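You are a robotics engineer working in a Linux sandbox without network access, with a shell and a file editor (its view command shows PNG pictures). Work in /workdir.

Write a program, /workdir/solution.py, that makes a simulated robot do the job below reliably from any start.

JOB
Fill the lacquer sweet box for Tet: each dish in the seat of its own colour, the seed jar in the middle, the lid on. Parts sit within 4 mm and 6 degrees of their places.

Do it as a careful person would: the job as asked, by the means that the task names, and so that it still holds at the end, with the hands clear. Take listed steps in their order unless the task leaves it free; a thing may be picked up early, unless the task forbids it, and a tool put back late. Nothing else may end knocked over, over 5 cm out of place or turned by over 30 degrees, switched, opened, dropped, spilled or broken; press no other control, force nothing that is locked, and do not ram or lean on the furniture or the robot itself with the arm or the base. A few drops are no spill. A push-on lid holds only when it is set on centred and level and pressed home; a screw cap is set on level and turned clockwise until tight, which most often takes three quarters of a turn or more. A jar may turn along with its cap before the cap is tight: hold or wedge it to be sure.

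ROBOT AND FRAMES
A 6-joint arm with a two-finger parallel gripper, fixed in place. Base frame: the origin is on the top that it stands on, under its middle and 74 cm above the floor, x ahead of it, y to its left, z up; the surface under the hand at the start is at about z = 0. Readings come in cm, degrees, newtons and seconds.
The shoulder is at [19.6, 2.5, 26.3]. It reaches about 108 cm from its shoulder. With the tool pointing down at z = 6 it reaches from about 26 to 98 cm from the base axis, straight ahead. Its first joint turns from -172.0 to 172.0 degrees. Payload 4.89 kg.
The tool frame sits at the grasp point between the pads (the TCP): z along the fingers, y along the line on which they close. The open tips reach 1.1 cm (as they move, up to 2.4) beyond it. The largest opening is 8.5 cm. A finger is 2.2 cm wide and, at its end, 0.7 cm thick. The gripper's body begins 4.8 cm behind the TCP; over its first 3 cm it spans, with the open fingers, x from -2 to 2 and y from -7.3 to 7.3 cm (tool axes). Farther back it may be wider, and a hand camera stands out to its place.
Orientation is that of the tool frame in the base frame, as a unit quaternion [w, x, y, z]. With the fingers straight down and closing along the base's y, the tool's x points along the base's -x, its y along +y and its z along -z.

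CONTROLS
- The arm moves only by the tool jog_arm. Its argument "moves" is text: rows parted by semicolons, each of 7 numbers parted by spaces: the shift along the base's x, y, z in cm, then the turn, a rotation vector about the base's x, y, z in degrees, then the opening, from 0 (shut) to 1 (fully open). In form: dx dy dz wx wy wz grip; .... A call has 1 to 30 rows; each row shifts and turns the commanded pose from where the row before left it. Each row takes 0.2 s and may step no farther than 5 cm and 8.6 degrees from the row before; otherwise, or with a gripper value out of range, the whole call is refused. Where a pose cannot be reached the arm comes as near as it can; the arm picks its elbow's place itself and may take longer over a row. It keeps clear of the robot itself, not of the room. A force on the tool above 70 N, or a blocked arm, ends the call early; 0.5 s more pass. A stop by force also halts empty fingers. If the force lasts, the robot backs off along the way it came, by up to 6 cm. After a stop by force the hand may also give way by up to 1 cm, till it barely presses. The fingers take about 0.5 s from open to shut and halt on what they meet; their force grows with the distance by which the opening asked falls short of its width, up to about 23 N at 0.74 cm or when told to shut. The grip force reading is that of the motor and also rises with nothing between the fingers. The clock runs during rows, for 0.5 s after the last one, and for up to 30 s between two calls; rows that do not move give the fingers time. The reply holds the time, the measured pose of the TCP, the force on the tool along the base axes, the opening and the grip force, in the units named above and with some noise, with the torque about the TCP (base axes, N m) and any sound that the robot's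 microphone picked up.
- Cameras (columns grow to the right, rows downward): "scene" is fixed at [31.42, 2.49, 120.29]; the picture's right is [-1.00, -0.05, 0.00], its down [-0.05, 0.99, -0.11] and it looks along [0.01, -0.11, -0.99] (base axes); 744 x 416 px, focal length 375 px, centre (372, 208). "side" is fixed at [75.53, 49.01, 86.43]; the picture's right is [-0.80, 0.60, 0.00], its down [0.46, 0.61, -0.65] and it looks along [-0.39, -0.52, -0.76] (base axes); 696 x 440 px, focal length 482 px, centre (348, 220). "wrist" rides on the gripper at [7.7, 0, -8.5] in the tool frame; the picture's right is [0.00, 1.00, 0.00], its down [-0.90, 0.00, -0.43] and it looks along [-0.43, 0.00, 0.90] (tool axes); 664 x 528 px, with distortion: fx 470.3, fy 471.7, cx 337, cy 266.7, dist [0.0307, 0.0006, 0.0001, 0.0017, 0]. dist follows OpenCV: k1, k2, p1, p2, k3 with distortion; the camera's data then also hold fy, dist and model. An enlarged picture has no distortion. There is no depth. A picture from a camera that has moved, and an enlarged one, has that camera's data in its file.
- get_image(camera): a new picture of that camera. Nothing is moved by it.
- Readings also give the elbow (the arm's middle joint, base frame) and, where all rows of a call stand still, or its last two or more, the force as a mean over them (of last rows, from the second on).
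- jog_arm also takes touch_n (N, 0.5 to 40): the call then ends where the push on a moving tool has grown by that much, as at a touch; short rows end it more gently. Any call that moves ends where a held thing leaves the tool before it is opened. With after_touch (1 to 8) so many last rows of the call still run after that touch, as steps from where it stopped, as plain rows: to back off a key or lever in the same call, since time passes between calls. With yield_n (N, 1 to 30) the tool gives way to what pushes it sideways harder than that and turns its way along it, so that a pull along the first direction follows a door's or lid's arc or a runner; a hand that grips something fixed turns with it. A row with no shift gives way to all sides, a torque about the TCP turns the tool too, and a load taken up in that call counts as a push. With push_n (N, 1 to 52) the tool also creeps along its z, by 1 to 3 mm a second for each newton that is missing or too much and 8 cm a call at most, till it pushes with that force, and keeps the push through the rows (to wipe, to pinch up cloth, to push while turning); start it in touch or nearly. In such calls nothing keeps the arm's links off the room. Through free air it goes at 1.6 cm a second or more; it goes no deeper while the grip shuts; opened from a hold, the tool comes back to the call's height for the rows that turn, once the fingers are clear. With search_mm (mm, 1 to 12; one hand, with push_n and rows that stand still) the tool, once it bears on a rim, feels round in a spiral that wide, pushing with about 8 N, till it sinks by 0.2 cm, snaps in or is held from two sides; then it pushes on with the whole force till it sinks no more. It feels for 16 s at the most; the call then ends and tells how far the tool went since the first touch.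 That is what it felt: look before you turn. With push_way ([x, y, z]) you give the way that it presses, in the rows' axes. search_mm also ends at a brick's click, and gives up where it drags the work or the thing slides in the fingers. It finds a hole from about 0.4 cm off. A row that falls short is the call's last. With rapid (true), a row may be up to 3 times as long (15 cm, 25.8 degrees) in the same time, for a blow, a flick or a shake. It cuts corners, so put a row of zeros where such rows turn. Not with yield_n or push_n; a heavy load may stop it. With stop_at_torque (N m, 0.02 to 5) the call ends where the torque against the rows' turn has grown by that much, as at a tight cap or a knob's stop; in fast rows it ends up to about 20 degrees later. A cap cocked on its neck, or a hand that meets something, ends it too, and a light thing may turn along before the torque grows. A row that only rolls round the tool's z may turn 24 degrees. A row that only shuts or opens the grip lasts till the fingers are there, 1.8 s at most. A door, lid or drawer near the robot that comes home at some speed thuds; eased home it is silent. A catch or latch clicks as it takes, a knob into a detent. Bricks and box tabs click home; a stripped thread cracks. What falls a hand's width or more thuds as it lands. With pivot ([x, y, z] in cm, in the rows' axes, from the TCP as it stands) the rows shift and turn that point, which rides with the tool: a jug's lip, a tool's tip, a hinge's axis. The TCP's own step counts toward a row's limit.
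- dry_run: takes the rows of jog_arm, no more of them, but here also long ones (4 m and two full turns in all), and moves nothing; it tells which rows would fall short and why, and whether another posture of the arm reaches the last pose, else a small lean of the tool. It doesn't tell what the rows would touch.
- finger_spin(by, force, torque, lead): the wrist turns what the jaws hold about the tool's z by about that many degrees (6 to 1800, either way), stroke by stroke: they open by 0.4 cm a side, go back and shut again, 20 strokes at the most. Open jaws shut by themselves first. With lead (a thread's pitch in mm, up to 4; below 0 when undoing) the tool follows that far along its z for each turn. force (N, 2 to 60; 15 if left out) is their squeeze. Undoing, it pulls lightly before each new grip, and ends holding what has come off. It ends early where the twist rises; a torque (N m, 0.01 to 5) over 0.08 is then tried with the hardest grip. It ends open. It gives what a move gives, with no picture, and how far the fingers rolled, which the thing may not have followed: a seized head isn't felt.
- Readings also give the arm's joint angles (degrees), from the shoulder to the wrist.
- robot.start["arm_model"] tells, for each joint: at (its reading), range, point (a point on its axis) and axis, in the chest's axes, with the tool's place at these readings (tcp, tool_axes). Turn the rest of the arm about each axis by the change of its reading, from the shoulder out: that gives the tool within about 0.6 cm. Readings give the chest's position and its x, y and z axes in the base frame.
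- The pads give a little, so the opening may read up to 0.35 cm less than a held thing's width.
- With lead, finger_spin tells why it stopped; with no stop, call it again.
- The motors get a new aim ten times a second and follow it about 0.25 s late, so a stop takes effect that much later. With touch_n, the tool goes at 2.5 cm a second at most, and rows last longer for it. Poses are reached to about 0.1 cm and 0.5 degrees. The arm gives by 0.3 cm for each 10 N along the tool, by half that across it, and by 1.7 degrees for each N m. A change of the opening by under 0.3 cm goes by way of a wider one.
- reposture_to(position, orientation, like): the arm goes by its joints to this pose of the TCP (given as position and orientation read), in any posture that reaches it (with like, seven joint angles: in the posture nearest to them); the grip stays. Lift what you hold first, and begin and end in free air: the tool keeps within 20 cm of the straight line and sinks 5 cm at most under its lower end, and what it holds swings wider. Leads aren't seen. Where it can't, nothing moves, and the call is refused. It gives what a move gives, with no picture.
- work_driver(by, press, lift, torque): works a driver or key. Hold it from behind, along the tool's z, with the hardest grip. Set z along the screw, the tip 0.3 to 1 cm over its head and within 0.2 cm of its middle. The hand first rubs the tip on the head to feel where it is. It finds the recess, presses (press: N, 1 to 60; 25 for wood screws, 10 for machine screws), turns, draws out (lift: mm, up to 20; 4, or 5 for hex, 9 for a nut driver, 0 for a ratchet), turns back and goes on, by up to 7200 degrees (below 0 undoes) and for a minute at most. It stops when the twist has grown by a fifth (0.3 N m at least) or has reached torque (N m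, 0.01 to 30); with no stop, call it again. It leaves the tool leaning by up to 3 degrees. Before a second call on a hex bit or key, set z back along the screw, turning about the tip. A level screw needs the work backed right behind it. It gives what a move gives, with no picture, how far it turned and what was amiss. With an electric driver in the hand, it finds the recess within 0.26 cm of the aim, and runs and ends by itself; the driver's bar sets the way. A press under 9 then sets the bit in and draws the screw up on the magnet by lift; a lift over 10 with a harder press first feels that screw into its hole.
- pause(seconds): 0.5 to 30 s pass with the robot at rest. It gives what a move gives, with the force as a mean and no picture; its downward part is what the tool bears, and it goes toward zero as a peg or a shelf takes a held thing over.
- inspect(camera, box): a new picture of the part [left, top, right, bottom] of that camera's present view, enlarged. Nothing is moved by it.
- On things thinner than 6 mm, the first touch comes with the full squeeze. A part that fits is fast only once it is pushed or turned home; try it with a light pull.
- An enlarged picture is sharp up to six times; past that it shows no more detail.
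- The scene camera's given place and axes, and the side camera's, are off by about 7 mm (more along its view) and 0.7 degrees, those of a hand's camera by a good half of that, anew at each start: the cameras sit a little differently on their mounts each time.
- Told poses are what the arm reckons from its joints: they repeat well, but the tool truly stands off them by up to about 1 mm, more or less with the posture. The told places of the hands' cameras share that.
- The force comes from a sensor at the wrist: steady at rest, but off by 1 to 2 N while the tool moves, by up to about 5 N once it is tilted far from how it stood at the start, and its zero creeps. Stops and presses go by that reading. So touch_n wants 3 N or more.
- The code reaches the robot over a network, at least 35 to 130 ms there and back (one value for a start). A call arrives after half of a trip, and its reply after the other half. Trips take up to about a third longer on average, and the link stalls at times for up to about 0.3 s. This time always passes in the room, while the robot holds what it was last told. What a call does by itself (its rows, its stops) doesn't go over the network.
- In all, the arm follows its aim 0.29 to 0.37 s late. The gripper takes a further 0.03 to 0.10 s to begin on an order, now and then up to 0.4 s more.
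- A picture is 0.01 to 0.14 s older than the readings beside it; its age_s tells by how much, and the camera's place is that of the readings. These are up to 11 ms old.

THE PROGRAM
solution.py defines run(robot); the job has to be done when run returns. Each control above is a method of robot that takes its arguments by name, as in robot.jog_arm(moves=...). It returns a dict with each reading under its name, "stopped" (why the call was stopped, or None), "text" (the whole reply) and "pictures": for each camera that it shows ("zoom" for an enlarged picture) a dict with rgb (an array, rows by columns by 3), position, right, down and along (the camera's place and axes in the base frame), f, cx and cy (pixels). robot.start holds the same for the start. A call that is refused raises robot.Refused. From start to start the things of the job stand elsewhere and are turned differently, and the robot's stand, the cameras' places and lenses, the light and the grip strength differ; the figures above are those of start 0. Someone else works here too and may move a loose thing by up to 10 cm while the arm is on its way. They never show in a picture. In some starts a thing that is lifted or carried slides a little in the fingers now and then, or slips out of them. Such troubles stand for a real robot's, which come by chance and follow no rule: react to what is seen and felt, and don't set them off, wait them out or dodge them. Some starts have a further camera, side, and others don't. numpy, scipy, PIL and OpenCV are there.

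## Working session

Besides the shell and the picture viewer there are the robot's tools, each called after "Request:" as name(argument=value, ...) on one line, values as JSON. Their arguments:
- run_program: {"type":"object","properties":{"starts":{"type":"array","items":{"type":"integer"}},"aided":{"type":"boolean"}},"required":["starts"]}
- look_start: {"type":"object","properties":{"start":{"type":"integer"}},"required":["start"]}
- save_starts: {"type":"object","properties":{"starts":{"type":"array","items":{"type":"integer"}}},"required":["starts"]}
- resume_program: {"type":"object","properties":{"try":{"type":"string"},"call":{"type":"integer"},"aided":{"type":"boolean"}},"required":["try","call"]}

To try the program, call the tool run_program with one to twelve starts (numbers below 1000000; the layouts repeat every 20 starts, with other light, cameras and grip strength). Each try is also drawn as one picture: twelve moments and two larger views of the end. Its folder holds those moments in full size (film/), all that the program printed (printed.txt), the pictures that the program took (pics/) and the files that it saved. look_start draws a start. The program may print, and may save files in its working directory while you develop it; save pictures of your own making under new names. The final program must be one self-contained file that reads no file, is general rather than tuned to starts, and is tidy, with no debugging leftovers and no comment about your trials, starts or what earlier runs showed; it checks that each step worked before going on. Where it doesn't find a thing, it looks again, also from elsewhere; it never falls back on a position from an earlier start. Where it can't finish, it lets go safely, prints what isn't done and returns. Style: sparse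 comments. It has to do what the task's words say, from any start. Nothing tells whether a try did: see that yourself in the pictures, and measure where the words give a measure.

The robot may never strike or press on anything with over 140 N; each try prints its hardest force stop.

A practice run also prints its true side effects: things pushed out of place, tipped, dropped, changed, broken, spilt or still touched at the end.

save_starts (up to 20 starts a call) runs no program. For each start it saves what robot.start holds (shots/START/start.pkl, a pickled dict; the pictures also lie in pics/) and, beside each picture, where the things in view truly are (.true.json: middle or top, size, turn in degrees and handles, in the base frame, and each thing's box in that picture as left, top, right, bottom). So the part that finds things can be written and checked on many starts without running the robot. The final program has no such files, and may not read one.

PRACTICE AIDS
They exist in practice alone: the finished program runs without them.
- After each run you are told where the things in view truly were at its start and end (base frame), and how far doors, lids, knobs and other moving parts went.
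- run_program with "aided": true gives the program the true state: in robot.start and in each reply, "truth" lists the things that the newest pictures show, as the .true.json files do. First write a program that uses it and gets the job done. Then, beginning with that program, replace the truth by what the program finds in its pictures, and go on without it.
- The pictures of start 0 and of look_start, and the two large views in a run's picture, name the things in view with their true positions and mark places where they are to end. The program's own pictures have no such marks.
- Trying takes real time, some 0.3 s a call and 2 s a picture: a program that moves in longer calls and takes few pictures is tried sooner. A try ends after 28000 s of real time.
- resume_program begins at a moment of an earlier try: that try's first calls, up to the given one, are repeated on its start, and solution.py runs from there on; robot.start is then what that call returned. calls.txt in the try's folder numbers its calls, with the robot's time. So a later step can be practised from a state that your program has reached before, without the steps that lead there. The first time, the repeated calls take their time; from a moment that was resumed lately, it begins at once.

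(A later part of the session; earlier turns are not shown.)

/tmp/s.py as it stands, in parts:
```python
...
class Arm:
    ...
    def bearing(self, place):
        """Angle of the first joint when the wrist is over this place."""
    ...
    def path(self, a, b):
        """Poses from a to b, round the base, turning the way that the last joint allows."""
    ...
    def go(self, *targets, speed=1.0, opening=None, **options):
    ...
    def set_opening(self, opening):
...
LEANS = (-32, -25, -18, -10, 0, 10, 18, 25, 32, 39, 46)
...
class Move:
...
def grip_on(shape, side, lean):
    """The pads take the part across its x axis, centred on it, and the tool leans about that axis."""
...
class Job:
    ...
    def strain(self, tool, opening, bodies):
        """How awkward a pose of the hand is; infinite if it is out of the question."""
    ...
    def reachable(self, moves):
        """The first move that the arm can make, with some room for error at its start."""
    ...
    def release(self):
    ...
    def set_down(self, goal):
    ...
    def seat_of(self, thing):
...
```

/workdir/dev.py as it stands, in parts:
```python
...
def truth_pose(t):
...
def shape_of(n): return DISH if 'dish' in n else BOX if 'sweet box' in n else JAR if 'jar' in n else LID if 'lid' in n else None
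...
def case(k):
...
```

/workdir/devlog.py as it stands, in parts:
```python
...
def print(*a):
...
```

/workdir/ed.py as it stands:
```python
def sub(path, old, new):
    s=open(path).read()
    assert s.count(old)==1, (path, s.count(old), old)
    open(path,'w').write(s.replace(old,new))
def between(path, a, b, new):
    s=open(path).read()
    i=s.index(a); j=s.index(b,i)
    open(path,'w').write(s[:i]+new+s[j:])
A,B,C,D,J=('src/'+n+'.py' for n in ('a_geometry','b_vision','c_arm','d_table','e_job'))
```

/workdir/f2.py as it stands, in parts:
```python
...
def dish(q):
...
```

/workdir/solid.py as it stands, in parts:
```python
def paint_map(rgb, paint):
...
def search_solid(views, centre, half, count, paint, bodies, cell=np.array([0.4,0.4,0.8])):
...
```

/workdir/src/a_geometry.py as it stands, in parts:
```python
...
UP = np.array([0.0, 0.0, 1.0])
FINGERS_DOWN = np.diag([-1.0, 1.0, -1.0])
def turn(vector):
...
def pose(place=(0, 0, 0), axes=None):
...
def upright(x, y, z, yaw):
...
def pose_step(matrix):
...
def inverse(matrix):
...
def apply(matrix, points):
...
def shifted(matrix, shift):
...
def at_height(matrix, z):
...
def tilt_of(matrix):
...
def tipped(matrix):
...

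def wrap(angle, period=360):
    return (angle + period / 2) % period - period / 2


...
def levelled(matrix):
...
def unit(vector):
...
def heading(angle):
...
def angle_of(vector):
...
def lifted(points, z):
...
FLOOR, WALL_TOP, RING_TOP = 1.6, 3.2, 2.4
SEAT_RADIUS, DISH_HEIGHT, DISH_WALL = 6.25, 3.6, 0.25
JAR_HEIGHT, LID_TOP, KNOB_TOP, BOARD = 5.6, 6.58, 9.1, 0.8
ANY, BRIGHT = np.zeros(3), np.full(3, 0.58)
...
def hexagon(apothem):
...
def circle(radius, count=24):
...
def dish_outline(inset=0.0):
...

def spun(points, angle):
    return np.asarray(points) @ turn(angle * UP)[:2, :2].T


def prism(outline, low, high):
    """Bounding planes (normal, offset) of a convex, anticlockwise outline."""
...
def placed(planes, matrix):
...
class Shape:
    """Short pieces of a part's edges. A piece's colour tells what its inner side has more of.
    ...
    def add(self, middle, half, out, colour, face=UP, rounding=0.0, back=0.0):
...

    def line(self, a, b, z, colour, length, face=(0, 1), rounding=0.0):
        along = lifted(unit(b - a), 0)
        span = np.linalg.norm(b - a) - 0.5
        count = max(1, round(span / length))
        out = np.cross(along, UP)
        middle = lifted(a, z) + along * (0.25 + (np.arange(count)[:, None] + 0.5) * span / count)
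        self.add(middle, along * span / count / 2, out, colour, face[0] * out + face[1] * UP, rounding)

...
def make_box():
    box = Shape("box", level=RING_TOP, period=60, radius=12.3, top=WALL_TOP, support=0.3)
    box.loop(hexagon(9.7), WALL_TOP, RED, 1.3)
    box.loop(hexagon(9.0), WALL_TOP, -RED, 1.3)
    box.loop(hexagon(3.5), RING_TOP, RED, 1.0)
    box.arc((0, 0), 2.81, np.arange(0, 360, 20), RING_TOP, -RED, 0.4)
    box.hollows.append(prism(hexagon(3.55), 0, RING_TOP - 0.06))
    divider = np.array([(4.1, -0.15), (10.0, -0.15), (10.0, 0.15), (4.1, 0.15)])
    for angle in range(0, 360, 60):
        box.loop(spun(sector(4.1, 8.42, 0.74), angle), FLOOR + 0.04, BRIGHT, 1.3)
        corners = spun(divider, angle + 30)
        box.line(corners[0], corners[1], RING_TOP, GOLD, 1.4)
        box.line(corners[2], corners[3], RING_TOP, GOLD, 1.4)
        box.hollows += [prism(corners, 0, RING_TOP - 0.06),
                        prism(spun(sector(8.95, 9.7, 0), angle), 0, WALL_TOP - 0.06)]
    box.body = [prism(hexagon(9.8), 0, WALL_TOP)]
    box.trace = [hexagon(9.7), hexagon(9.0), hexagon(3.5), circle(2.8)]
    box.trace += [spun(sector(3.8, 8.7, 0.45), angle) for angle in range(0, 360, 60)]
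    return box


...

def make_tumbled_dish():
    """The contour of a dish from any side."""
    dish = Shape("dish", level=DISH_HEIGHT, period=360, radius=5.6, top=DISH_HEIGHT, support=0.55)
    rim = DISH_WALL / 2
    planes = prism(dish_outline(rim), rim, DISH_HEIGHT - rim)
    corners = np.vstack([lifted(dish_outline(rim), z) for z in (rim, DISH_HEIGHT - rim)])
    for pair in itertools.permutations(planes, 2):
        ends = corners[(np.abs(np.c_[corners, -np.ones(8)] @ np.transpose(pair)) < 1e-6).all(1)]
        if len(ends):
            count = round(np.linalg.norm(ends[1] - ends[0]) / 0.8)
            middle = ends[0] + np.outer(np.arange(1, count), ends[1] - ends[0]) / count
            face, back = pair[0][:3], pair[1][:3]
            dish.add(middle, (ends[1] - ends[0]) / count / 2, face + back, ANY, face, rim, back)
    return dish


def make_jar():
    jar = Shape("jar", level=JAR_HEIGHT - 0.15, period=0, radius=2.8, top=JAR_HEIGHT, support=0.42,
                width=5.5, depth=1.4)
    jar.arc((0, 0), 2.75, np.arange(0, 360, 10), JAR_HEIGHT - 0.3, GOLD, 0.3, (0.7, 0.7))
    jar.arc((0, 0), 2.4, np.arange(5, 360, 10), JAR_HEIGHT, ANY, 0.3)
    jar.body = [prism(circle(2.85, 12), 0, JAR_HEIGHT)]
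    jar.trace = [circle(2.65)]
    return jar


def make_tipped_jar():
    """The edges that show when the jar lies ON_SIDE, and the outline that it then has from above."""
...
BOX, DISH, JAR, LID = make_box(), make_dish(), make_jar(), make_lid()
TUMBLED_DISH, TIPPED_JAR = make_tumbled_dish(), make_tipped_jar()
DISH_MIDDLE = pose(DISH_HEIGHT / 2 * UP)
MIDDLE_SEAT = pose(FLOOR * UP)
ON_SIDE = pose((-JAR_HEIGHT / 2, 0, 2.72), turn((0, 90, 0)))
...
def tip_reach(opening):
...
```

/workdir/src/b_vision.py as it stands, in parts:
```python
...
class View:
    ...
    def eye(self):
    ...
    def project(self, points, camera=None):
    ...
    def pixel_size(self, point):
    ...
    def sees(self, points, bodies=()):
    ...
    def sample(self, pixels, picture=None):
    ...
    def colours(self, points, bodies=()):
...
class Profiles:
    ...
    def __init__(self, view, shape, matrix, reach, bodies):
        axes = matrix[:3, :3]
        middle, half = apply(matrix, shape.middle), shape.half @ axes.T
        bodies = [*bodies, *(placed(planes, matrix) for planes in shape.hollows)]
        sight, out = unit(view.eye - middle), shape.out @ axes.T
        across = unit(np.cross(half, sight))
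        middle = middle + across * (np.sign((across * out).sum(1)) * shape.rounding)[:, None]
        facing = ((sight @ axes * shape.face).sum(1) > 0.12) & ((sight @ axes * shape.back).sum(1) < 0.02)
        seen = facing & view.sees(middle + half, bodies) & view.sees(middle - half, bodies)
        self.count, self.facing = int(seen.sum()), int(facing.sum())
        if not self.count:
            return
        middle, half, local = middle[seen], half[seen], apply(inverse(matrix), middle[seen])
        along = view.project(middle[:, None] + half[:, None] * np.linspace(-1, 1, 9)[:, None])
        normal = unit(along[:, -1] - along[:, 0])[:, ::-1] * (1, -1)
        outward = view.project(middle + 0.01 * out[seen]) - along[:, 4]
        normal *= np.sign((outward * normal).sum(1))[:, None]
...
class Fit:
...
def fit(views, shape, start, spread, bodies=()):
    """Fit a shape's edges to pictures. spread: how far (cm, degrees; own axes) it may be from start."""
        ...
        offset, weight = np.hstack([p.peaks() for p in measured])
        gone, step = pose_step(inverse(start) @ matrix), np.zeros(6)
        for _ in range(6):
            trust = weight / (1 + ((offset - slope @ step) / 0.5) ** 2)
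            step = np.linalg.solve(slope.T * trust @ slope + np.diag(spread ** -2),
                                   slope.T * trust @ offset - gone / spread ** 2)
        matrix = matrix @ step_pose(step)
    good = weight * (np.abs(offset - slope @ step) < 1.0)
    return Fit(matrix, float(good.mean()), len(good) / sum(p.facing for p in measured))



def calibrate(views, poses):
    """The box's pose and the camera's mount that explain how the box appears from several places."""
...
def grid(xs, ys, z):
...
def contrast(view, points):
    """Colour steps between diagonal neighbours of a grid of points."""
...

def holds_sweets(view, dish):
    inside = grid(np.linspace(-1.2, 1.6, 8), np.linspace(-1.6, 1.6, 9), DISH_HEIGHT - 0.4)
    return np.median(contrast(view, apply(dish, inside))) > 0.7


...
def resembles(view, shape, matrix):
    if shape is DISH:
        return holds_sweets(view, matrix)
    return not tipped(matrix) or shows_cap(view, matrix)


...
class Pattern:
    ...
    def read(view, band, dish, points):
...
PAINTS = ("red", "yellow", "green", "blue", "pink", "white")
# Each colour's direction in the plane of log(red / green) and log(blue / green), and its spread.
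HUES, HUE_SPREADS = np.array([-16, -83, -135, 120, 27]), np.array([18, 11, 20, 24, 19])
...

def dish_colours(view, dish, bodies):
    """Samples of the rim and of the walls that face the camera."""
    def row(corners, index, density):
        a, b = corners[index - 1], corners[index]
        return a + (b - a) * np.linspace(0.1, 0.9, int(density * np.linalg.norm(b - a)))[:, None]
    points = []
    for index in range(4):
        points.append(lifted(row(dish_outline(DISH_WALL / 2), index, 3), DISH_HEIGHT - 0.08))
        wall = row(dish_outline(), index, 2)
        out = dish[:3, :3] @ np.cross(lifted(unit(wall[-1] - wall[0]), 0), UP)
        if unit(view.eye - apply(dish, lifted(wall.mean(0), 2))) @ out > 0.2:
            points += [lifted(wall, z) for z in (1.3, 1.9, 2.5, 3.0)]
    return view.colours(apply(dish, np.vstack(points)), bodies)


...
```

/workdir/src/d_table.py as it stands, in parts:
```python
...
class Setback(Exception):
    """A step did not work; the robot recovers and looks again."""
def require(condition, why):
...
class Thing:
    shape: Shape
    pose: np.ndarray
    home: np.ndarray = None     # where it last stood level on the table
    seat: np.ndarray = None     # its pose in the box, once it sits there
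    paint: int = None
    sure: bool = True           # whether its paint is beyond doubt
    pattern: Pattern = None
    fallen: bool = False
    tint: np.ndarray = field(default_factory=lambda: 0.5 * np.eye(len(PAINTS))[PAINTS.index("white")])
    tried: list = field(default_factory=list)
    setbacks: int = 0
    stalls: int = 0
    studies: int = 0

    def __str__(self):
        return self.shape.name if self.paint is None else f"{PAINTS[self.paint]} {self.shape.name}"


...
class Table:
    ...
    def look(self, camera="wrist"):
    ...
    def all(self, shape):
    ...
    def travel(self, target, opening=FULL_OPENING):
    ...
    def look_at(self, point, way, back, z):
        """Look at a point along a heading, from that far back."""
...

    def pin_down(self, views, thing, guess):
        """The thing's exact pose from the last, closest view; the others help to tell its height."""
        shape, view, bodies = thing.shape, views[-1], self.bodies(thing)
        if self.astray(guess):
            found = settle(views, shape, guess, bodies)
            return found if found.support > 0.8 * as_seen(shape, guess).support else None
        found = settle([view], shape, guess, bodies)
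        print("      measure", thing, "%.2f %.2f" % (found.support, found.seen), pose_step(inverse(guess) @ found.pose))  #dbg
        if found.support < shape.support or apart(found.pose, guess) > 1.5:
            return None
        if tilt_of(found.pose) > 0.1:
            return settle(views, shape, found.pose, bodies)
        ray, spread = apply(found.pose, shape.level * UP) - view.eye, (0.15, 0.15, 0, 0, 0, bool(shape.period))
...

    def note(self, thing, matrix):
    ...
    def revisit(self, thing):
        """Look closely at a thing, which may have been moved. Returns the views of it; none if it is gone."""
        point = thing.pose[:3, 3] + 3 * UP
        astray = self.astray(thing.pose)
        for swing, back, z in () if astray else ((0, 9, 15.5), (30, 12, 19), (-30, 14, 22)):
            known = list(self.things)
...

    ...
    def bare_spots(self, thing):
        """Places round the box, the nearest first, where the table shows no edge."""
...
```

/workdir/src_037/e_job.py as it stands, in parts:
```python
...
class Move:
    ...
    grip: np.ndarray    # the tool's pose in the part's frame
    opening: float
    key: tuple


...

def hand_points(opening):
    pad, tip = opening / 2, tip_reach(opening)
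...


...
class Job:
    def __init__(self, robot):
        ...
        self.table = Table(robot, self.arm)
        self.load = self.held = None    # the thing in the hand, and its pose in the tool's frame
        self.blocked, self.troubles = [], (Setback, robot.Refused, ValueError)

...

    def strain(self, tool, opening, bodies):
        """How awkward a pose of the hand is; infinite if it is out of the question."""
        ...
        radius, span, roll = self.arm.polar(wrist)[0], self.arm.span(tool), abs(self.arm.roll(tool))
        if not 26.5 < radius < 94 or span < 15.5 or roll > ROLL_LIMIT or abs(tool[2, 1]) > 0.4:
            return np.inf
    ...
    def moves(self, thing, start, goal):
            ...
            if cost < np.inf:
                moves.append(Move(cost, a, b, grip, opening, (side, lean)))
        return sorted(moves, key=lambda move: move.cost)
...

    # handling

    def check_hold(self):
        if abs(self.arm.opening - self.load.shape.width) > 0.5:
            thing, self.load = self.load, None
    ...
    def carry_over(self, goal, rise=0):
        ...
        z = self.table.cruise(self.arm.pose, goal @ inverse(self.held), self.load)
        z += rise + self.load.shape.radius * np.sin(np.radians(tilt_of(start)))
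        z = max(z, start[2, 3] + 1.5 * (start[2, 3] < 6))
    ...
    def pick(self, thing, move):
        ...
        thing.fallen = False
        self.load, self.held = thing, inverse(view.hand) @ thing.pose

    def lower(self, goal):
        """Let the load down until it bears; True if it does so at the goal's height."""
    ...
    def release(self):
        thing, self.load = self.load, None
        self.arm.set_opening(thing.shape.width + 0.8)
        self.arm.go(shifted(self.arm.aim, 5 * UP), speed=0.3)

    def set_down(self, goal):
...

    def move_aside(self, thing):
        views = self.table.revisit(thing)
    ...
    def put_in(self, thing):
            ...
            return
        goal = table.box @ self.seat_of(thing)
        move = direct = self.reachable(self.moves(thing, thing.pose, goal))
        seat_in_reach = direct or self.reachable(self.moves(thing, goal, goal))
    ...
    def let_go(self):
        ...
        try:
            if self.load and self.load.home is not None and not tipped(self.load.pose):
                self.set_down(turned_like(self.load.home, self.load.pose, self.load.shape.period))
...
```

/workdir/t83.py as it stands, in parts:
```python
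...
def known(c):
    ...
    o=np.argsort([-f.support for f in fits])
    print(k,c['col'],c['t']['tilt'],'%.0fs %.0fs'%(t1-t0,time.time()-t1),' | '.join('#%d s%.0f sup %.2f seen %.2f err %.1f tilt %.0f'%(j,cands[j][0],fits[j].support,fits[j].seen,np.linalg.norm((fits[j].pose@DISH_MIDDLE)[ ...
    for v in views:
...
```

```bash
cd /workdir && cat > t84.py <<'P'
from t83 import *
def rimshare(views,m,paint,bodies):
    S=TUMBLED_DISH;vals=[]
    for v in views:
        p=apply(m,S.middle);sight=unit(v.eye-p)@m[:3,:3]
        ok=((sight*S.face).sum(1)>0.12)&((sight*S.back).sum(1)<0.02)
        vals.append(paint_map(v.colours(p[ok],bodies),paint))
    vals=np.concatenate(vals)
    return vals.mean() if len(vals) else 0
for k in map(int,sys.argv[1:]):
    c=case(k);views=c['views'][-3:];paint=PAINTS.index(c['col']);B=known(c)
    tc=np.array(c['t']['centre'])
    f=f'tumble/c{k}.pkl'
    import os
    if not os.path.exists(f): pickle.dump(search_solid(views,tc[:2]+(2,-3),12,25,paint,B+[placed(prism(hexagon(9.7),-1,FLOOR),c['box'])]),open(f,'wb'))
    cands=pickle.load(open(f,'rb'))
    others=[np.array(t['centre']) for n,t in c['truth'].items() if 'dish' in n and n!=c['t']['name']]
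    cands=[(s,g) for s,g in cands if all(np.linalg.norm((g@DISH_MIDDLE)[:3,3]-o)>3.2 for o in others)][:20]
    fits=[fit(views,TUMBLED_DISH,g,(.5,.5,.5,6,6,6),B) for s,g in cands]
    fits=[max(f,fit(views,TUMBLED_DISH,f.pose,(.4,.4,.4,5,5,5),B),key=lambda f:f.support) for f in fits]
    ps=[rimshare(views,f.pose,paint,B) for f in fits]
    err=np.array([np.linalg.norm((f.pose@DISH_MIDDLE)[:3,3]-tc) for f in fits])
    sc=np.array([f.support*f.seen**.5*p for f,p in zip(fits,ps)])
    out=[]
    for sel in (err<.8,err>=.8):
        if sel.any():
            j=np.argmax(np.where(sel,sc,-1));out.append('#%2d %.2f: sup %.2f seen %.2f paint %.2f err %4.1f tilt %3.0f'%(j,sc[j],fits[j].support,fits[j].seen,ps[j],err[j],tilt_of(fits[j].pose)))
        else: out.append(' '*58)
    print('%2d %-6s %3d'%(k,c['col'],c['t']['tilt']),' | '.join(out),'' if err[sc.argmax()]<.8 else 'BAD',flush=True)
P
export OMP_NUM_THREADS=1 OPENBLAS_NUM_THREADS=1
(python3 t84.py $(seq 0 2 63) > a.txt &  python3 t84.py $(seq 1 2 63) > b.txt; wait); cat a.txt b.txt | sort -k3 -n
```

```text
 0 blue     0 # 0 0.26: sup 0.63 seen 1.00 paint 0.41 err  0.1 tilt   2 | # 5 0.22: sup 0.49 seen 0.95 paint 0.46 err  1.3 tilt  22 
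 6 green    0 # 1 0.58: sup 0.70 seen 1.00 paint 0.84 err  0.2 tilt   1 | #10 0.25: sup 0.54 seen 0.95 paint 0.48 err  1.6 tilt   3 
 9 red      0 # 7 0.35: sup 0.70 seen 1.00 paint 0.50 err  0.1 tilt   1 | # 9 0.34: sup 0.71 seen 0.57 paint 0.63 err 10.2 tilt   3 
10 blue     0 # 4 0.35: sup 0.62 seen 0.87 paint 0.60 err  0.2 tilt   4 | #11 0.15: sup 0.48 seen 0.96 paint 0.31 err  5.3 tilt   6 
11 green    0 #13 0.35: sup 0.63 seen 1.00 paint 0.56 err  0.2 tilt   2 | # 4 0.25: sup 0.53 seen 0.89 paint 0.50 err  2.0 tilt  30 
14 white    0 # 6 0.71: sup 0.79 seen 0.95 paint 0.91 err  0.2 tilt   2 | # 3 0.36: sup 0.45 seen 1.00 paint 0.81 err  3.1 tilt  19 
19 yellow   0 #10 0.64: sup 0.73 seen 0.96 paint 0.89 err  0.1 tilt   1 | #14 0.25: sup 0.42 seen 0.82 paint 0.64 err  1.8 tilt  14 
23 green    0 # 0 0.23: sup 0.67 seen 0.97 paint 0.35 err  0.2 tilt   4 | # 4 0.11: sup 0.36 seen 0.79 paint 0.35 err  3.8 tilt  65 
25 yellow   0 #10 0.48: sup 0.67 seen 0.96 paint 0.73 err  0.1 tilt   0 | #14 0.31: sup 0.63 seen 0.57 paint 0.66 err  5.8 tilt  74 
28 blue     0 # 0 0.19: sup 0.64 seen 0.99 paint 0.29 err  0.2 tilt   2 | #12 0.19: sup 0.38 seen 0.85 paint 0.53 err  1.5 tilt  14 
31 yellow   0 # 8 0.40: sup 0.68 seen 1.00 paint 0.59 err  0.2 tilt   2 | # 9 0.22: sup 0.42 seen 1.00 paint 0.51 err  1.0 tilt  21 
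33 red      0                                                            | # 1 0.13: sup 0.35 seen 0.80 paint 0.42 err  3.1 tilt  45 BAD
35 white    0 # 0 0.66: sup 0.70 seen 1.00 paint 0.95 err  0.2 tilt   3 | #16 0.37: sup 0.47 seen 1.00 paint 0.79 err  0.9 tilt  49 
36 blue     0 # 4 0.21: sup 0.69 seen 0.85 paint 0.34 err  0.2 tilt   3 | # 2 0.13: sup 0.41 seen 0.86 paint 0.34 err  1.7 tilt  26 
37 red      0 # 8 0.38: sup 0.68 seen 1.00 paint 0.56 err  0.3 tilt   1 | # 3 0.36: sup 0.74 seen 0.47 paint 0.72 err  8.9 tilt   3 
38 green    0 # 0 0.47: sup 0.63 seen 0.87 paint 0.80 err  0.2 tilt   2 | #11 0.15: sup 0.34 seen 0.87 paint 0.47 err  1.0 tilt  30 
39 blue     0 # 3 0.25: sup 0.65 seen 1.00 paint 0.39 err  0.2 tilt   4 | # 5 0.19: sup 0.47 seen 0.86 paint 0.42 err  1.9 tilt  29 
44 green    0 # 1 0.38: sup 0.69 seen 1.00 paint 0.56 err  0.3 tilt   2 | #19 0.23: sup 0.51 seen 1.00 paint 0.45 err  2.5 tilt  73 
51 pink     0                                                            | #12 0.18: sup 0.44 seen 1.00 paint 0.41 err  2.5 tilt  14 BAD
52 yellow   0 # 0 0.45: sup 0.71 seen 0.84 paint 0.70 err  0.3 tilt   3 | # 5 0.16: sup 0.40 seen 0.91 paint 0.41 err  2.3 tilt  45 
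59 green    0 # 0 0.37: sup 0.67 seen 0.90 paint 0.58 err  0.3 tilt   2 | # 7 0.20: sup 0.51 seen 0.92 paint 0.41 err  1.9 tilt  27 
62 white    0 # 0 0.61: sup 0.74 seen 0.75 paint 0.96 err  0.1 tilt   2 | # 4 0.32: sup 0.38 seen 0.73 paint 1.00 err  5.4 tilt   9 
13 yellow   5 # 9 0.49: sup 0.70 seen 0.90 paint 0.73 err  0.2 tilt   5 | # 5 0.35: sup 0.56 seen 0.78 paint 0.71 err  2.0 tilt  29 
50 green    5 #12 0.33: sup 0.51 seen 0.88 paint 0.69 err  0.3 tilt  17 | # 8 0.14: sup 0.36 seen 0.94 paint 0.40 err  1.6 tilt   3 
34 pink     9 # 4 0.52: sup 0.72 seen 1.00 paint 0.72 err  0.2 tilt   9 | #11 0.25: sup 0.53 seen 0.77 paint 0.54 err  1.2 tilt  13 
 8 yellow  11 # 0 0.61: sup 0.72 seen 0.74 paint 0.98 err  0.2 tilt  10 | # 1 0.47: sup 0.59 seen 0.86 paint 0.86 err  1.0 tilt  45 
 4 red     13 # 9 0.69: sup 0.74 seen 1.00 paint 0.93 err  0.1 tilt  14 | # 4 0.25: sup 0.56 seen 0.75 paint 0.52 err 10.9 tilt   7 
22 blue    15 # 9 0.43: sup 0.70 seen 0.98 paint 0.63 err  0.1 tilt  15 | # 5 0.13: sup 0.37 seen 0.91 paint 0.36 err  1.9 tilt   3 
56 red     15 # 0 0.52: sup 0.75 seen 1.00 paint 0.70 err  0.2 tilt  16 | # 4 0.36: sup 0.69 seen 0.72 paint 0.62 err  9.1 tilt   4 
53 white   17 #16 0.64: sup 0.79 seen 1.00 paint 0.81 err  0.2 tilt  16 | # 0 0.27: sup 0.75 seen 0.82 paint 0.40 err  8.8 tilt   5 
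24 pink    20 # 4 0.45: sup 0.66 seen 0.96 paint 0.70 err  0.2 tilt  21 | #12 0.32: sup 0.50 seen 0.93 paint 0.66 err  1.2 tilt  16 
29 green   41 # 1 0.39: sup 0.74 seen 0.85 paint 0.56 err  0.1 tilt  42 | #13 0.13: sup 0.47 seen 0.84 paint 0.29 err  5.1 tilt  49 
17 green   55 #18 0.62: sup 0.68 seen 1.00 paint 0.92 err  0.1 tilt  55 | # 1 0.28: sup 0.42 seen 1.00 paint 0.66 err  1.2 tilt  57 
27 red     64 # 4 0.45: sup 0.56 seen 0.90 paint 0.83 err  0.2 tilt  63 | #10 0.28: sup 0.40 seen 1.00 paint 0.71 err  1.1 tilt  50 
 5 blue    69 # 2 0.36: sup 0.56 seen 1.00 paint 0.64 err  0.2 tilt  69 | # 5 0.19: sup 0.43 seen 1.00 paint 0.44 err  1.5 tilt   2 
12 pink    90 #10 0.46: sup 0.58 seen 0.96 paint 0.82 err  0.4 tilt  91 | # 1 0.24: sup 0.70 seen 0.74 paint 0.40 err  8.2 tilt   7 
15 red     90 #11 0.52: sup 0.69 seen 0.92 paint 0.77 err  0.2 tilt  90 | # 5 0.38: sup 0.86 seen 0.46 paint 0.65 err 10.8 tilt   3 
16 blue    90 # 4 0.53: sup 0.70 seen 0.92 paint 0.79 err  0.1 tilt  88 | # 9 0.27: sup 0.54 seen 0.91 paint 0.54 err  3.1 tilt  37 
26 white   90 # 6 0.57: sup 0.70 seen 1.00 paint 0.82 err  0.2 tilt  90 | #16 0.34: sup 0.42 seen 1.00 paint 0.82 err  1.3 tilt   1 
30 pink    90 # 7 0.32: sup 0.58 seen 0.90 paint 0.59 err  0.1 tilt  89 | # 4 0.25: sup 0.46 seen 0.83 paint 0.61 err  1.6 tilt  42 
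40 green   90 # 4 0.52: sup 0.59 seen 1.00 paint 0.88 err  0.3 tilt  89 | # 6 0.22: sup 0.40 seen 1.00 paint 0.56 err  1.1 tilt  74 
43 red     90 # 5 0.58: sup 0.67 seen 1.00 paint 0.87 err  0.3 tilt  90 | # 0 0.27: sup 0.73 seen 0.68 paint 0.46 err 13.3 tilt   2 
45 blue    90 # 3 0.22: sup 0.63 seen 0.82 paint 0.40 err  0.2 tilt  90 | #16 0.10: sup 0.30 seen 0.90 paint 0.37 err  2.9 tilt  67 
47 pink    90 # 0 0.55: sup 0.70 seen 1.00 paint 0.79 err  0.3 tilt  90 | #14 0.34: sup 0.49 seen 1.00 paint 0.69 err  2.1 tilt  19 
48 red     90 # 4 0.74: sup 0.80 seen 1.00 paint 0.92 err  0.2 tilt  90 | # 2 0.32: sup 0.67 seen 0.69 paint 0.57 err 11.3 tilt  41 
49 blue    90 # 4 0.60: sup 0.69 seen 0.91 paint 0.91 err  0.2 tilt  90 | # 5 0.16: sup 0.29 seen 0.97 paint 0.56 err  1.2 tilt   2 
54 red     90 #18 0.60: sup 0.68 seen 1.00 paint 0.87 err  0.1 tilt  90 | # 4 0.40: sup 0.68 seen 0.68 paint 0.71 err  9.2 tilt   2 
57 blue    90 #11 0.35: sup 0.65 seen 1.00 paint 0.55 err  0.3 tilt  90 | #14 0.13: sup 0.40 seen 0.78 paint 0.36 err  9.2 tilt  79 
58 white   90 # 8 0.39: sup 0.65 seen 0.87 paint 0.64 err  0.3 tilt  90 | # 1 0.21: sup 0.26 seen 0.79 paint 0.91 err  1.3 tilt  43 
60 pink    90 # 1 0.43: sup 0.70 seen 0.86 paint 0.67 err  0.3 tilt  91 | #10 0.27: sup 0.45 seen 1.00 paint 0.60 err  1.7 tilt  19 
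63 red     90 # 7 0.59: sup 0.66 seen 1.00 paint 0.88 err  0.2 tilt  90 | # 1 0.28: sup 0.81 seen 0.62 paint 0.45 err 11.1 tilt   2 
21 red     91 # 2 0.64: sup 0.77 seen 0.95 paint 0.84 err  0.1 tilt  90 | #13 0.19: sup 0.37 seen 0.96 paint 0.52 err  1.9 tilt  17 
20 white   92 # 6 0.73: sup 0.88 seen 0.72 paint 0.97 err  0.1 tilt  92 | # 9 0.18: sup 0.64 seen 0.88 paint 0.29 err  8.3 tilt  26 
 2 pink    94 #15 0.47: sup 0.70 seen 1.00 paint 0.68 err  0.1 tilt  92 | #13 0.31: sup 0.53 seen 0.96 paint 0.60 err  1.2 tilt  86 
61 yellow  94 # 3 0.55: sup 0.76 seen 0.73 paint 0.85 err  0.3 tilt  86 | #15 0.25: sup 0.41 seen 0.64 paint 0.75 err  2.6 tilt  86 
32 white   96 # 6 0.56: sup 0.72 seen 0.77 paint 0.88 err  0.3 tilt  97 | #18 0.26: sup 0.39 seen 0.87 paint 0.72 err  2.5 tilt  76 
 1 green  154 # 0 0.51: sup 0.61 seen 1.00 paint 0.85 err  0.2 tilt  26 | #11 0.17: sup 0.31 seen 0.96 paint 0.54 err  1.1 tilt  21 
 3 yellow 158 #16 0.53: sup 0.88 seen 0.62 paint 0.77 err  0.5 tilt  23 | # 6 0.25: sup 0.53 seen 0.65 paint 0.59 err  2.7 tilt  40 
55 green  162 # 5 0.39: sup 0.70 seen 0.92 paint 0.59 err  0.4 tilt  18 | #11 0.17: sup 0.51 seen 0.88 paint 0.36 err  1.1 tilt  41 
 7 pink   180 #12 0.22: sup 0.77 seen 0.48 paint 0.41 err  0.3 tilt   3 | #18 0.22: sup 0.51 seen 0.54 paint 0.60 err  1.8 tilt  45 
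18 pink   180 # 0 0.34: sup 0.59 seen 0.81 paint 0.63 err  0.3 tilt   6 | #17 0.20: sup 0.41 seen 0.62 paint 0.62 err  2.4 tilt  23 
41 pink   180 # 1 0.39: sup 0.68 seen 0.87 paint 0.62 err  0.2 tilt   6 | # 9 0.17: sup 0.46 seen 0.90 paint 0.39 err  2.7 tilt   4 
42 yellow 180 #12 0.59: sup 0.82 seen 0.91 paint 0.75 err  0.3 tilt   1 | # 6 0.27: sup 0.49 seen 1.00 paint 0.54 err  1.0 tilt  40 
46 yellow 180 # 3 0.36: sup 0.65 seen 0.84 paint 0.61 err  0.4 tilt   5 | #10 0.15: sup 0.46 seen 0.85 paint 0.37 err  1.2 tilt  49 
```

```bash
cd /workdir && python3 - <<'P'
from ed import *
sub(A,'''def wrap(angle, period=360):''','''def tumbled(matrix):
    return tilt_of(matrix) > 22


def wrap(angle, period=360):''')
sub(A,'''def spun(points, angle):''','''def dish_corners(inset=0.0):
    return np.vstack([lifted(dish_outline(inset), z) for z in (inset, DISH_HEIGHT - inset)])


def spun(points, angle):''')
between(A,'def make_tumbled_dish():','def make_jar():','''def make_dish_contour():
    """The edges that part a dish from its background, however it lies."""
    contour = Shape("dish", level=DISH_HEIGHT, period=360, radius=5.6, top=DISH_HEIGHT, support=0.48)
    rim = DISH_WALL / 2
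    corners = dish_corners(rim)
    for pair in itertools.permutations(prism(dish_outline(rim), rim, DISH_HEIGHT - rim), 2):
        ends = corners[np.isclose(lifted(corners, -1) @ np.transpose(pair), 0).all(1)]
        if len(ends):
            edge, (face, back) = ends[1] - ends[0], np.array(pair)[:, :3]
            count = round(np.linalg.norm(edge) / 0.8)
            contour.add(ends[0] + np.outer(np.arange(1, count) / count, edge), edge / count / 2, face + back, ANY,
                        face, rim, back)
    return contour


''')
sub(A,'''TUMBLED_DISH, TIPPED_JAR = make_tumbled_dish(), make_tipped_jar()
DISH_MIDDLE = pose(DISH_HEIGHT / 2 * UP)
''','''DISH_CONTOUR, TIPPED_JAR = make_dish_contour(), make_tipped_jar()
DISH_MIDDLE, ON_RIM = DISH_HEIGHT / 2 * UP, pose(DISH_HEIGHT * UP, turn((180, 0, 0)))
''')

sub(B,'''def holds_sweets(view, dish):
    inside = grid(np.linspace(-1.2, 1.6, 8), np.linspace(-1.6, 1.6, 9), DISH_HEIGHT - 0.4)
    return np.median(contrast(view, apply(dish, inside))) > 0.7
''','''def sweetness(view, dish):
    """Above zero if the dish's top shows sweets, below if it is plain."""
    inside = grid(np.linspace(-1.2, 1.6, 8), np.linspace(-1.6, 1.6, 9), DISH_HEIGHT - 0.4)
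    return min(np.median(contrast(view, apply(dish, inside))) - 0.7, 0.7)
''')
sub(B,'''        return holds_sweets(view, matrix)
''','''        return sweetness(view, matrix) > 0
''')
between(B,'# Each colour\'s direction','def dish_colours','''WHITE = PAINTS.index("white")
# Each colour's direction in the plane of log(red / green) and log(blue / green), and its spread.
HUES, HUE_SPREADS = (-16, -83, -135, 120, 27), (18, 11, 20, 24, 19)


def chroma_of(colours):
    red, green, blue = np.moveaxis(np.log(colours + 3), -1, 0)
    return np.hypot(red - green, blue - green), angle_of((red - green, blue - green))


def hue_match(colours, paint, slack=1.0):
    strength, hue = chroma_of(colours)
    nearness = np.exp(-(wrap(hue - HUES[paint]) / HUE_SPREADS[paint] / slack) ** 2 / 2)
    return np.clip((strength - 0.12) / 0.15, 0, 1) * nearness


def likeness(samples):
    """Share of the samples that show each paint. White gets none, since glare makes any paint look white."""
    votes = [0 if paint == WHITE else hue_match(samples, paint).sum() for paint in range(len(PAINTS))]
    return np.array(votes) / max(len(samples), 30)


def could_be(colours, paint):
    if paint == WHITE:
        return np.clip((0.45 - chroma_of(colours)[0]) / 0.2, 0, 1) * np.clip((colours.mean(-1) - 40) / 60, 0, 1)
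    return np.maximum(hue_match(colours, paint, 1.3), 0.6 * (colours.min(-1) > 225))


''')
s=open(B).read().replace("    return Fit(matrix, float(good.mean()), len(good) / sum(p.facing for p in measured))\n\n\n\n","    return Fit(matrix, float(good.mean()), len(good) / sum(p.facing for p in measured))\n\n\n")
s+='''

# ---------------------------------------------------------------- a dish that lies any way up

CELL = np.array([0.4, 0.4, 0.8])


def contour_evidence(views, points, paint):
    """For each point, a quadratic form that scores directions by the painted edges seen there, and its paint."""
    forms, painted = 0, 0
    for view in views:
        size = view.pixel_size(points.mean((0, 1, 2)))

        def blurred(picture, width):
            return cv2.GaussianBlur(picture.astype(np.float32), (0, 0), width / size)
        root, mask = blurred(np.sqrt(view.rgb + 8), 0.06), could_be(view.rgb, paint)
        gx, gy = (cv2.Sobel(root, cv2.CV_32F, *order) * 0.019 / size for order in ((1, 0), (0, 1)))
        xx, yy, xy = (blurred(m.sum(-1), 0.1) for m in (gx * gx, gy * gy, gx * gy))
        weight = np.minimum(2.5 * blurred(mask, 0.25), 1) / (xx + yy + 0.06)
        values = view.sample(view.project(points), blurred(np.dstack([(yy - xx) * weight, xy * weight, mask]), 0.25))
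        values[~view.sees(points)] = 0, 0, 0.5
        level, skew, shade = np.moveaxis(values[..., None, None], -3, 0)
        sight = unit(points - view.eye)
        right = unit(np.cross(view.camera[:3, 1], sight))[..., None]
        down = np.cross(sight, right[..., 0])[..., None]
        forms = forms + right * (level * right - 4 * skew * down).swapaxes(-1, -2) - down * (level * down).swapaxes(-1, -2)
        painted = painted + shade[..., 0, 0] / len(views)
    return forms.reshape(-1, 9).astype(np.float32), painted


def search_contour(views, centre, half, paint, bodies, count):
    """Likely poses of a dish of this paint near a place, from a sweep through all places and turns."""
    margin, heights, width = 15, 7, 2 * int(half / CELL[0])
    xs, ys = (middle + CELL[0] * (np.arange(width + 2 * margin) - width / 2 - margin) for middle in centre[:2])
    points = np.array([grid(xs, ys, z) for z in CELL[2] * np.arange(heights + margin)])
    forms, painted = contour_evidence(views, points, paint)
    for planes in bodies:
        painted[(points @ planes[:, :3].T < planes[:, 3] - 0.2).all(-1)] = -5
    edges, index = np.unique(DISH_CONTOUR.middle.round(3), axis=0, return_index=True)
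    ways, kinds = np.unique(unit(DISH_CONTOUR.half[index]).round(3), axis=0, return_inverse=True)
    core = np.vstack([dish_corners(0.7), lifted([(0, 0), (1, 2), (1, -2)], DISH_HEIGHT / 2)])
    probes, kinds = np.vstack([edges, core]) - DISH_MIDDLE, [*kinds.ravel(), *[-1] * len(core)]
    turns = [turn(yaw * UP) @ turn((tilt, 0, 0)) @ turn(spin * UP) for tilt in range(0, 91, 15)
             for spin in np.linspace(0, 360, max(1, round(24 * np.sin(np.radians(tilt)))), endpoint=False)
             for yaw in range(0, 360, 12)]
    best, best_turn, best_z = np.full((3, width, width), -np.inf)
    for index, axes in enumerate(turns):
        squares = np.array([np.outer(way, way).ravel() for way in ways @ axes.T], np.float32)
        volumes = [*(squares @ forms.T).reshape(-1, *painted.shape), 4 * painted]
        offsets = probes @ axes.T
        rise = -offsets[:, 2].min()
        cells = np.round((offsets + rise * UP) / CELL).astype(int) + (margin, margin, 0)
        score = np.zeros((heights, width, width), np.float32)
        for kind, (x, y, z) in zip(kinds, cells):
            score += volumes[kind][z:z + heights, y:y + width, x:x + width]
        better = score.max(0) > best
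        best[better], best_turn[better] = score[:, better].max(0), index
        best_z[better] = rise + CELL[2] * score[:, better].argmax(0)
    for _ in range(count):
        row, column = spot = np.unravel_index(best.argmax(), best.shape)
        yield pose((xs[column + margin], ys[row + margin], best_z[spot]), turns[int(best_turn[spot])]) @ pose(-DISH_MIDDLE)
        cv2.circle(best, (int(column), int(row)), 2, -1e9, -1)


def fit_contour(views, guesses, paint, bodies):
    """The pose of a dish of this paint whose contour fits best, with its top where sweets show; None if none fits."""
    def merit(found):
        samples = [view.colours(apply(found.pose, DISH_CONTOUR.middle)[DISH_CONTOUR.facing(view.eye, found.pose)], bodies)
                   for view in views]
        shades = could_be(np.vstack(samples), paint)
        return found.support * np.sqrt(found.seen) * shades.sum() / max(len(shades), 20)

    def open_side(matrix):
        top = apply(matrix, [DISH_HEIGHT * UP])
        return sum(max(unit(view.eye - top[0]) @ matrix[:3, 2] - 0.2, 0) * sweetness(view, matrix)
                   for view in views if view.sees(top, bodies)[0])
    fits = [fit(views, DISH_CONTOUR, guess, (0.5, 0.5, 0.5, 6, 6, 6), bodies) for guess in guesses]
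    fits += [fit(views, DISH_CONTOUR, found.pose, (0.4, 0.4, 0.4, 5, 5, 5), bodies) for found in fits]
    best = max(fits, key=merit)
    print("      contour %.2f %.2f %.2f" % (merit(best), best.support, best.seen), apply(best.pose, DISH_MIDDLE), "tilt %.0f" % tilt_of(best.pose), "open %.2f %.2f" % (open_side(best.pose), open_side(best.pose @ ON_RIM)))  #dbg
    if best.support < DISH_CONTOUR.support or merit(best) < 0.15:
        return None
    return max(best.pose, best.pose @ ON_RIM, key=open_side)
'''
open(B,'w').write(s)
sub(B,'''        facing = ((sight @ axes * shape.face).sum(1) > 0.12) & ((sight @ axes * shape.back).sum(1) < 0.02)
''','''        facing = shape.facing(view.eye, matrix)
''')
sub(A,'''    def line(self, a, b, z, colour, length''','''    def facing(self, eye, matrix):
        sight = unit(apply(inverse(matrix), eye) - self.middle)
        return ((sight * self.face).sum(1) > 0.12) & ((sight * self.back).sum(1) < 0.02)

    def line(self, a, b, z, colour, length''')

sub(D,'''0.5 * np.eye(len(PAINTS))[PAINTS.index("white")])''','''0.5 * np.eye(len(PAINTS))[WHITE])''')
sub(D,'''    def pin_down(self''','''    def trace_fall(self, dish):
        """Find a dish that fell, whichever way up it lies. Returns close views of it if it has tumbled."""
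        point = lifted(dish.pose[:2, 3], 3)
        bodies = self.bodies(dish) + [placed(planes, self.box) for planes in BOX.hollows]
        views = [self.look_at(point, self.arm.bearing(point) + roll, 5, 28) for roll in (-135, -45, 45, 135)]
        found = fit_contour(views, search_contour(views, point, 20, dish.paint, bodies, 30), dish.paint, bodies)
        if found is not None and tumbled(found):
            point, ways = apply(found, DISH_MIDDLE), angle_of(found[:3, 2]) + np.array([0, 90, 180])
            ways = sorted(ways, key=lambda way: wrap(way - self.arm.bearing(point)), reverse=True)
            views = [self.look_at(point, way, 6, point[2] + 17) for way in ways]
            found = fit_contour(views, [found], dish.paint, bodies)
        self.note(dish, at_height(levelled(dish.pose), BOARD / 2) if found is None else found)
        return views if tumbled(dish.pose) else None

    def pin_down(self''')
sub(D,'''        point = thing.pose[:3, 3] + 3 * UP
        astray = self.astray(thing.pose)
''','''        if thing.paint is not None and (thing.fallen or tumbled(thing.pose)) and (views := self.trace_fall(thing)):
            return views
        point = thing.pose[:3, 3] + 3 * UP
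        astray = self.astray(thing.pose)
''')
sub(A,'''    box.hollows.append(prism(hexagon(3.55), 0, RING_TOP - 0.06))''','''    box.hollows += [prism(hexagon(3.55), 0, RING_TOP - 0.06), prism(hexagon(9.6), 0, FLOOR - 0.3)]''')

sub(J,'''    opening: float
    key: tuple
''','''    width: float        # of the part between the pads
    opening: float
    key: tuple
''')
sub(J,'''def hand_points(opening):''','''def grips_all_round():
    """Grips on a dish, with their widths: across its walls from either face, and across foot and rim."""
    for flip, side, lean in itertools.product((np.eye(4), ON_RIM), (90, -90), LEANS):
        yield flip @ grip_on(DISH, side, lean), DISH.width
    walls, balance = prism(dish_outline(), 0, DISH_HEIGHT)[:4], DISH_MIDDLE + (0.4, 0, 0)
    for angle, side in itertools.product(range(0, 360, 15), (90, -90)):
        way = lifted(heading(angle), 0)
        edge = 1 / np.max(walls[:, :3] @ way / (walls[:, 3] - walls[:, :3] @ balance))
        place = balance + way * (edge - DISH.depth + tip_reach(DISH_HEIGHT))
        yield pose(place, turn(angle * UP) @ turn((0, 90, 0)) @ turn(side * UP) @ FINGERS_DOWN), DISH_HEIGHT


def dish_rests():
    """Ways to leave a dish: on its foot, on its rim, on a wall, or at a slant from which it falls on its foot."""
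    walls = DISH.body[0][:4, :3]
    for tilt, wall in [(0, walls[0]), (180, walls[0]), *itertools.product((39, 90), walls)]:
        axes = turn(tilt * np.cross(UP, wall))
        yield pose(-(dish_corners() @ axes.T)[:, 2].min() * UP, axes)


def hand_points(opening):''')
sub(J,'''        self.load = self.held = None    # the thing in the hand, and its pose in the tool's frame
''','''        self.load = self.held = self.width = None   # the thing in the hand, its pose there, its gripped width
''')
sub(J,'''    def strain(self, tool, opening, bodies):''','''    def strain(self, tool, opening, bodies, slope=0.4):''')
sub(J,'''abs(tool[2, 1]) > 0.4:''','''abs(tool[2, 1]) > slope:''')
sub(J,'''Move(cost, a, b, grip, opening, (side, lean))''','''Move(cost, a, b, grip, shape.width, opening, (side, lean))''')
sub(J,'''    # handling
''','''    def righting(self, dish):
        """A move that leaves a tumbled dish on a bare spot, as near to upright as one grip allows."""
        table, moves = self.table, []
        bodies = table.bodies(dish) + [placed(BOX.body[0], table.box)]
        spots = list(itertools.islice(table.bare_spots(dish), 3))
        stops = [upright(*spot, table.box[2, 3], yaw) @ rest
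                 for spot in spots for yaw in range(0, 360, 30) for rest in dish_rests()]
        for index, (grip, width) in enumerate(grips_all_round()):
            tool = dish.pose @ grip
            first, opening = min(
                (max(self.strain(tool @ pose(-back * UP), width + margin, bodies, 0.75) for back in (0, 2, 5))
                 - 20 * margin, width + margin) for margin in (1.5, 0.8))
            first += 0.4 * tilt_of(tool @ ON_RIM) + 30 * abs(tool[2, 1]) + 15 * dish.tried.count(index)
            for stop in stops if first < np.inf and tool[2, 2] < -0.55 else ():
                end = stop @ grip
                if end[2, 2] < -0.55:
                    cost = first + self.strain(end, width + 0.8, bodies, 0.8) + tilt_of(stop) + 0.4 * tilt_of(end @ ON_RIM)
                    moves.append(Move(cost, dish.pose, stop, grip, width, opening, (index, round(tilt_of(stop)))))
        return self.reachable(sorted((move for move in moves if move.cost < np.inf), key=lambda move: move.cost))

    # handling
''')
sub(J,'''abs(self.arm.opening - self.load.shape.width) > 0.5''','''abs(self.arm.opening - self.width) > 0.5''')
sub(J,'''np.sin(np.radians(tilt_of(start)))''','''np.sin(np.radians(min(tilt_of(start), 90)))''')
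sub(J,'''        self.load, self.held = thing, inverse(view.hand) @ thing.pose

''','''        self.load, self.held, self.width = thing, inverse(view.hand) @ thing.pose, move.width

''')
sub(J,'''        self.arm.set_opening(thing.shape.width + 0.8)
        self.arm.go(shifted(self.arm.aim, 5 * UP), speed=0.3)
''','''        self.arm.set_opening(self.width + 0.8)
        self.arm.go(shifted(self.arm.aim, 5 * (-self.arm.aim[:3, 2] if thing.fallen else UP)), speed=0.3)
''')
sub(J,'''    def move_aside(self, thing):''','''    def turn_up(self, dish, move, views):
        """Take a tumbled dish, coming along the fingers, and set it down nearer to upright."""
        arm, table = self.arm, self.table
        print("   TURN", move.key, "cost %.0f" % move.cost, move.width, move.opening, "tilt %.0f" % tilt_of(dish.pose), "tool %.0f -> %.0f" % tuple(tilt_of(p @ move.grip @ ON_RIM) for p in (move.start, move.goal)), move.goal[:3, 3])  #dbg
        dish.tried.append(move.key[0])
        dish.setbacks += 1
        dish.fallen = True
        poise = dish.pose @ move.grip @ pose(-5 * UP)
        table.travel(shifted(poise, 5 * UP), move.opening)
        require(arm.go(poise, touch_n=5), f"the way to the {dish} is blocked")
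        view, bodies = table.look(), table.bodies(dish)
        found = fit([*views, view], DISH_CONTOUR, dish.pose, (0.2, 0.2, 0.2, 2, 2, 2), bodies)
        still = fit([view], DISH_CONTOUR, found.pose, (0.1, 0.1, 0.1, 0, 0, 0), bodies)
        print("      poised %.2f %.2f %.2f" % (found.support, still.support, still.seen), pose_step(inverse(dish.pose) @ found.pose))  #dbg
        require(still.support > 0.65 * DISH_CONTOUR.support, f"the {dish} is not where it was")
        tool = found.pose @ move.grip
        if arm.go(tool @ pose(-4 * UP), speed=0.3) and arm.go(tool, touch_n=5, speed=0.08):
            arm.set_opening(0)
        print("      gripped", arm.opening, arm.force)  #dbg
        self.load, self.held, self.width = dish, inverse(move.grip), move.width
        if abs(arm.opening - move.width) > 0.45:
            self.release()
            raise Setback(f"the fingers did not close on the {dish}")
        self.set_down(move.goal)

    def move_aside(self, thing):''')
sub(J,'''        goal = table.box @ self.seat_of(thing)
        move = direct''','''        if shape is DISH and tumbled(thing.pose):
            move = self.righting(thing)
            return self.turn_up(thing, move, views) if move else self.blocked.append(thing)
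        goal = table.box @ self.seat_of(thing)
        move = direct''')
sub(J,'''self.load.home is not None and not tipped(self.load.pose):''','''self.load.home is not None and not (self.load.fallen or tipped(self.load.pose)):''')
P
grep -n "holds_sweets\|TUMBLED" src/*.py; ./build.sh; cat > t85.py <<'P'
from dev import *
def known(c):
    b=[]
    for n,t in c['truth'].items():
        s=shape_of(n)
        if s in (DISH,JAR,LID) and n!=c['t']['name'] and t['tilt']<5:
            b+=[placed(p,truth_pose(t)) for p in s.body]
    return b+[placed(p,c['box']) for p in BOX.hollows]
for k in map(int,sys.argv[1:]):
    c=case(k);views=c['views'][-3:];paint=PAINTS.index(c['col']);B=known(c);t0=time.time()
    tc=np.array(c['t']['centre'])
    g=list(search_contour(views,tc[:2]+(5,-6),20,paint,B,30));t1=time.time()
    m=fit_contour(views,g,paint,B)
    print(k,c['col'],c['t']['tilt'],'%.0f %.0f s'%(t1-t0,time.time()-t1),m is not None and ('err %.1f tilt %.0f'%(np.linalg.norm(apply(m,DISH_MIDDLE)-tc),tilt_of(m))),flush=True)
P
export OMP_NUM_THREADS=1 OPENBLAS_NUM_THREADS=1
(python3 t85.py 1 12 15 26 27 29 42 9 > a.txt &  python3 t85.py 32 41 54 55 57 63 14 37 > b.txt; wait); cat a.txt b.txt
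```

```text
      contour 0.50 0.59 1.00 [ 25.44 -19.84   2.78] tilt 27 open -0.58 0.00
1 green 154 19 5 s err 0.2 tilt 153
      contour 0.47 0.58 0.96 [ 30.48 -17.51   2.53] tilt 90 open -0.04 0.02
12 pink 90 19 5 s err 0.3 tilt 90
      contour 0.50 0.68 0.92 [ 46.87 -11.46   2.62] tilt 90 open -0.11 0.00
15 red 90 20 5 s err 0.2 tilt 90
      contour 0.59 0.73 1.00 [ 49.45 -19.04   2.65] tilt 89 open 0.00 -0.04
26 white 90 18 5 s err 0.2 tilt 89
      contour 0.49 0.60 1.00 [ 45.06 -18.69   4.66] tilt 63 open 0.46 0.00
27 red 64 20 6 s err 0.1 tilt 63
      contour 0.39 0.74 0.85 [ 37.47 -19.82   3.12] tilt 42 open 0.43 0.00
29 green 41 20 6 s err 0.1 tilt 42
      contour 0.61 0.84 0.91 [ 32.49 -10.37   3.95] tilt 2 open -0.73 0.00
42 yellow 180 21 5 s err 0.3 tilt 178
      contour 0.38 0.77 0.67 [ 37.   -13.41   2.11] tilt 12 open 0.06 0.00
9 red 0 20 5 s err 9.6 tilt 12
      contour 0.56 0.72 0.77 [ 30.04 -20.86   3.58] tilt 83 open 0.00 0.00
32 white 96 18 5 s err 0.3 tilt 83
      contour 0.39 0.68 0.96 [ 42.46 -18.29   1.52] tilt 4 open -1.21 0.00
41 pink 180 18 5 s err 0.3 tilt 176
      contour 0.60 0.68 1.00 [ 47.43 -11.79   2.64] tilt 90 open -0.07 0.00
54 red 90 17 5 s err 0.1 tilt 90
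      contour 0.39 0.69 0.94 [ 42.79 -21.05   2.23] tilt 19 open -1.01 0.00
55 green 162 19 5 s err 0.4 tilt 161
      contour 0.35 0.64 1.00 [ 51.39 -20.06   2.75] tilt 90 open -0.07 0.00
57 blue 90 20 6 s err 0.3 tilt 90
      contour 0.60 0.67 1.00 [43.95 23.71  2.57] tilt 90 open 0.00 -0.10
63 red 90 21 5 s err 0.2 tilt 90
      contour 0.72 0.76 0.99 [ 39.11 -15.71   1.79] tilt 4 open 1.46 0.00
14 white 0 19 6 s err 0.3 tilt 4
      contour 0.38 0.67 1.00 [ 40.16 -21.49   1.97] tilt 1 open 1.41 0.00
37 red 0 21 6 s err 0.3 tilt 1
```

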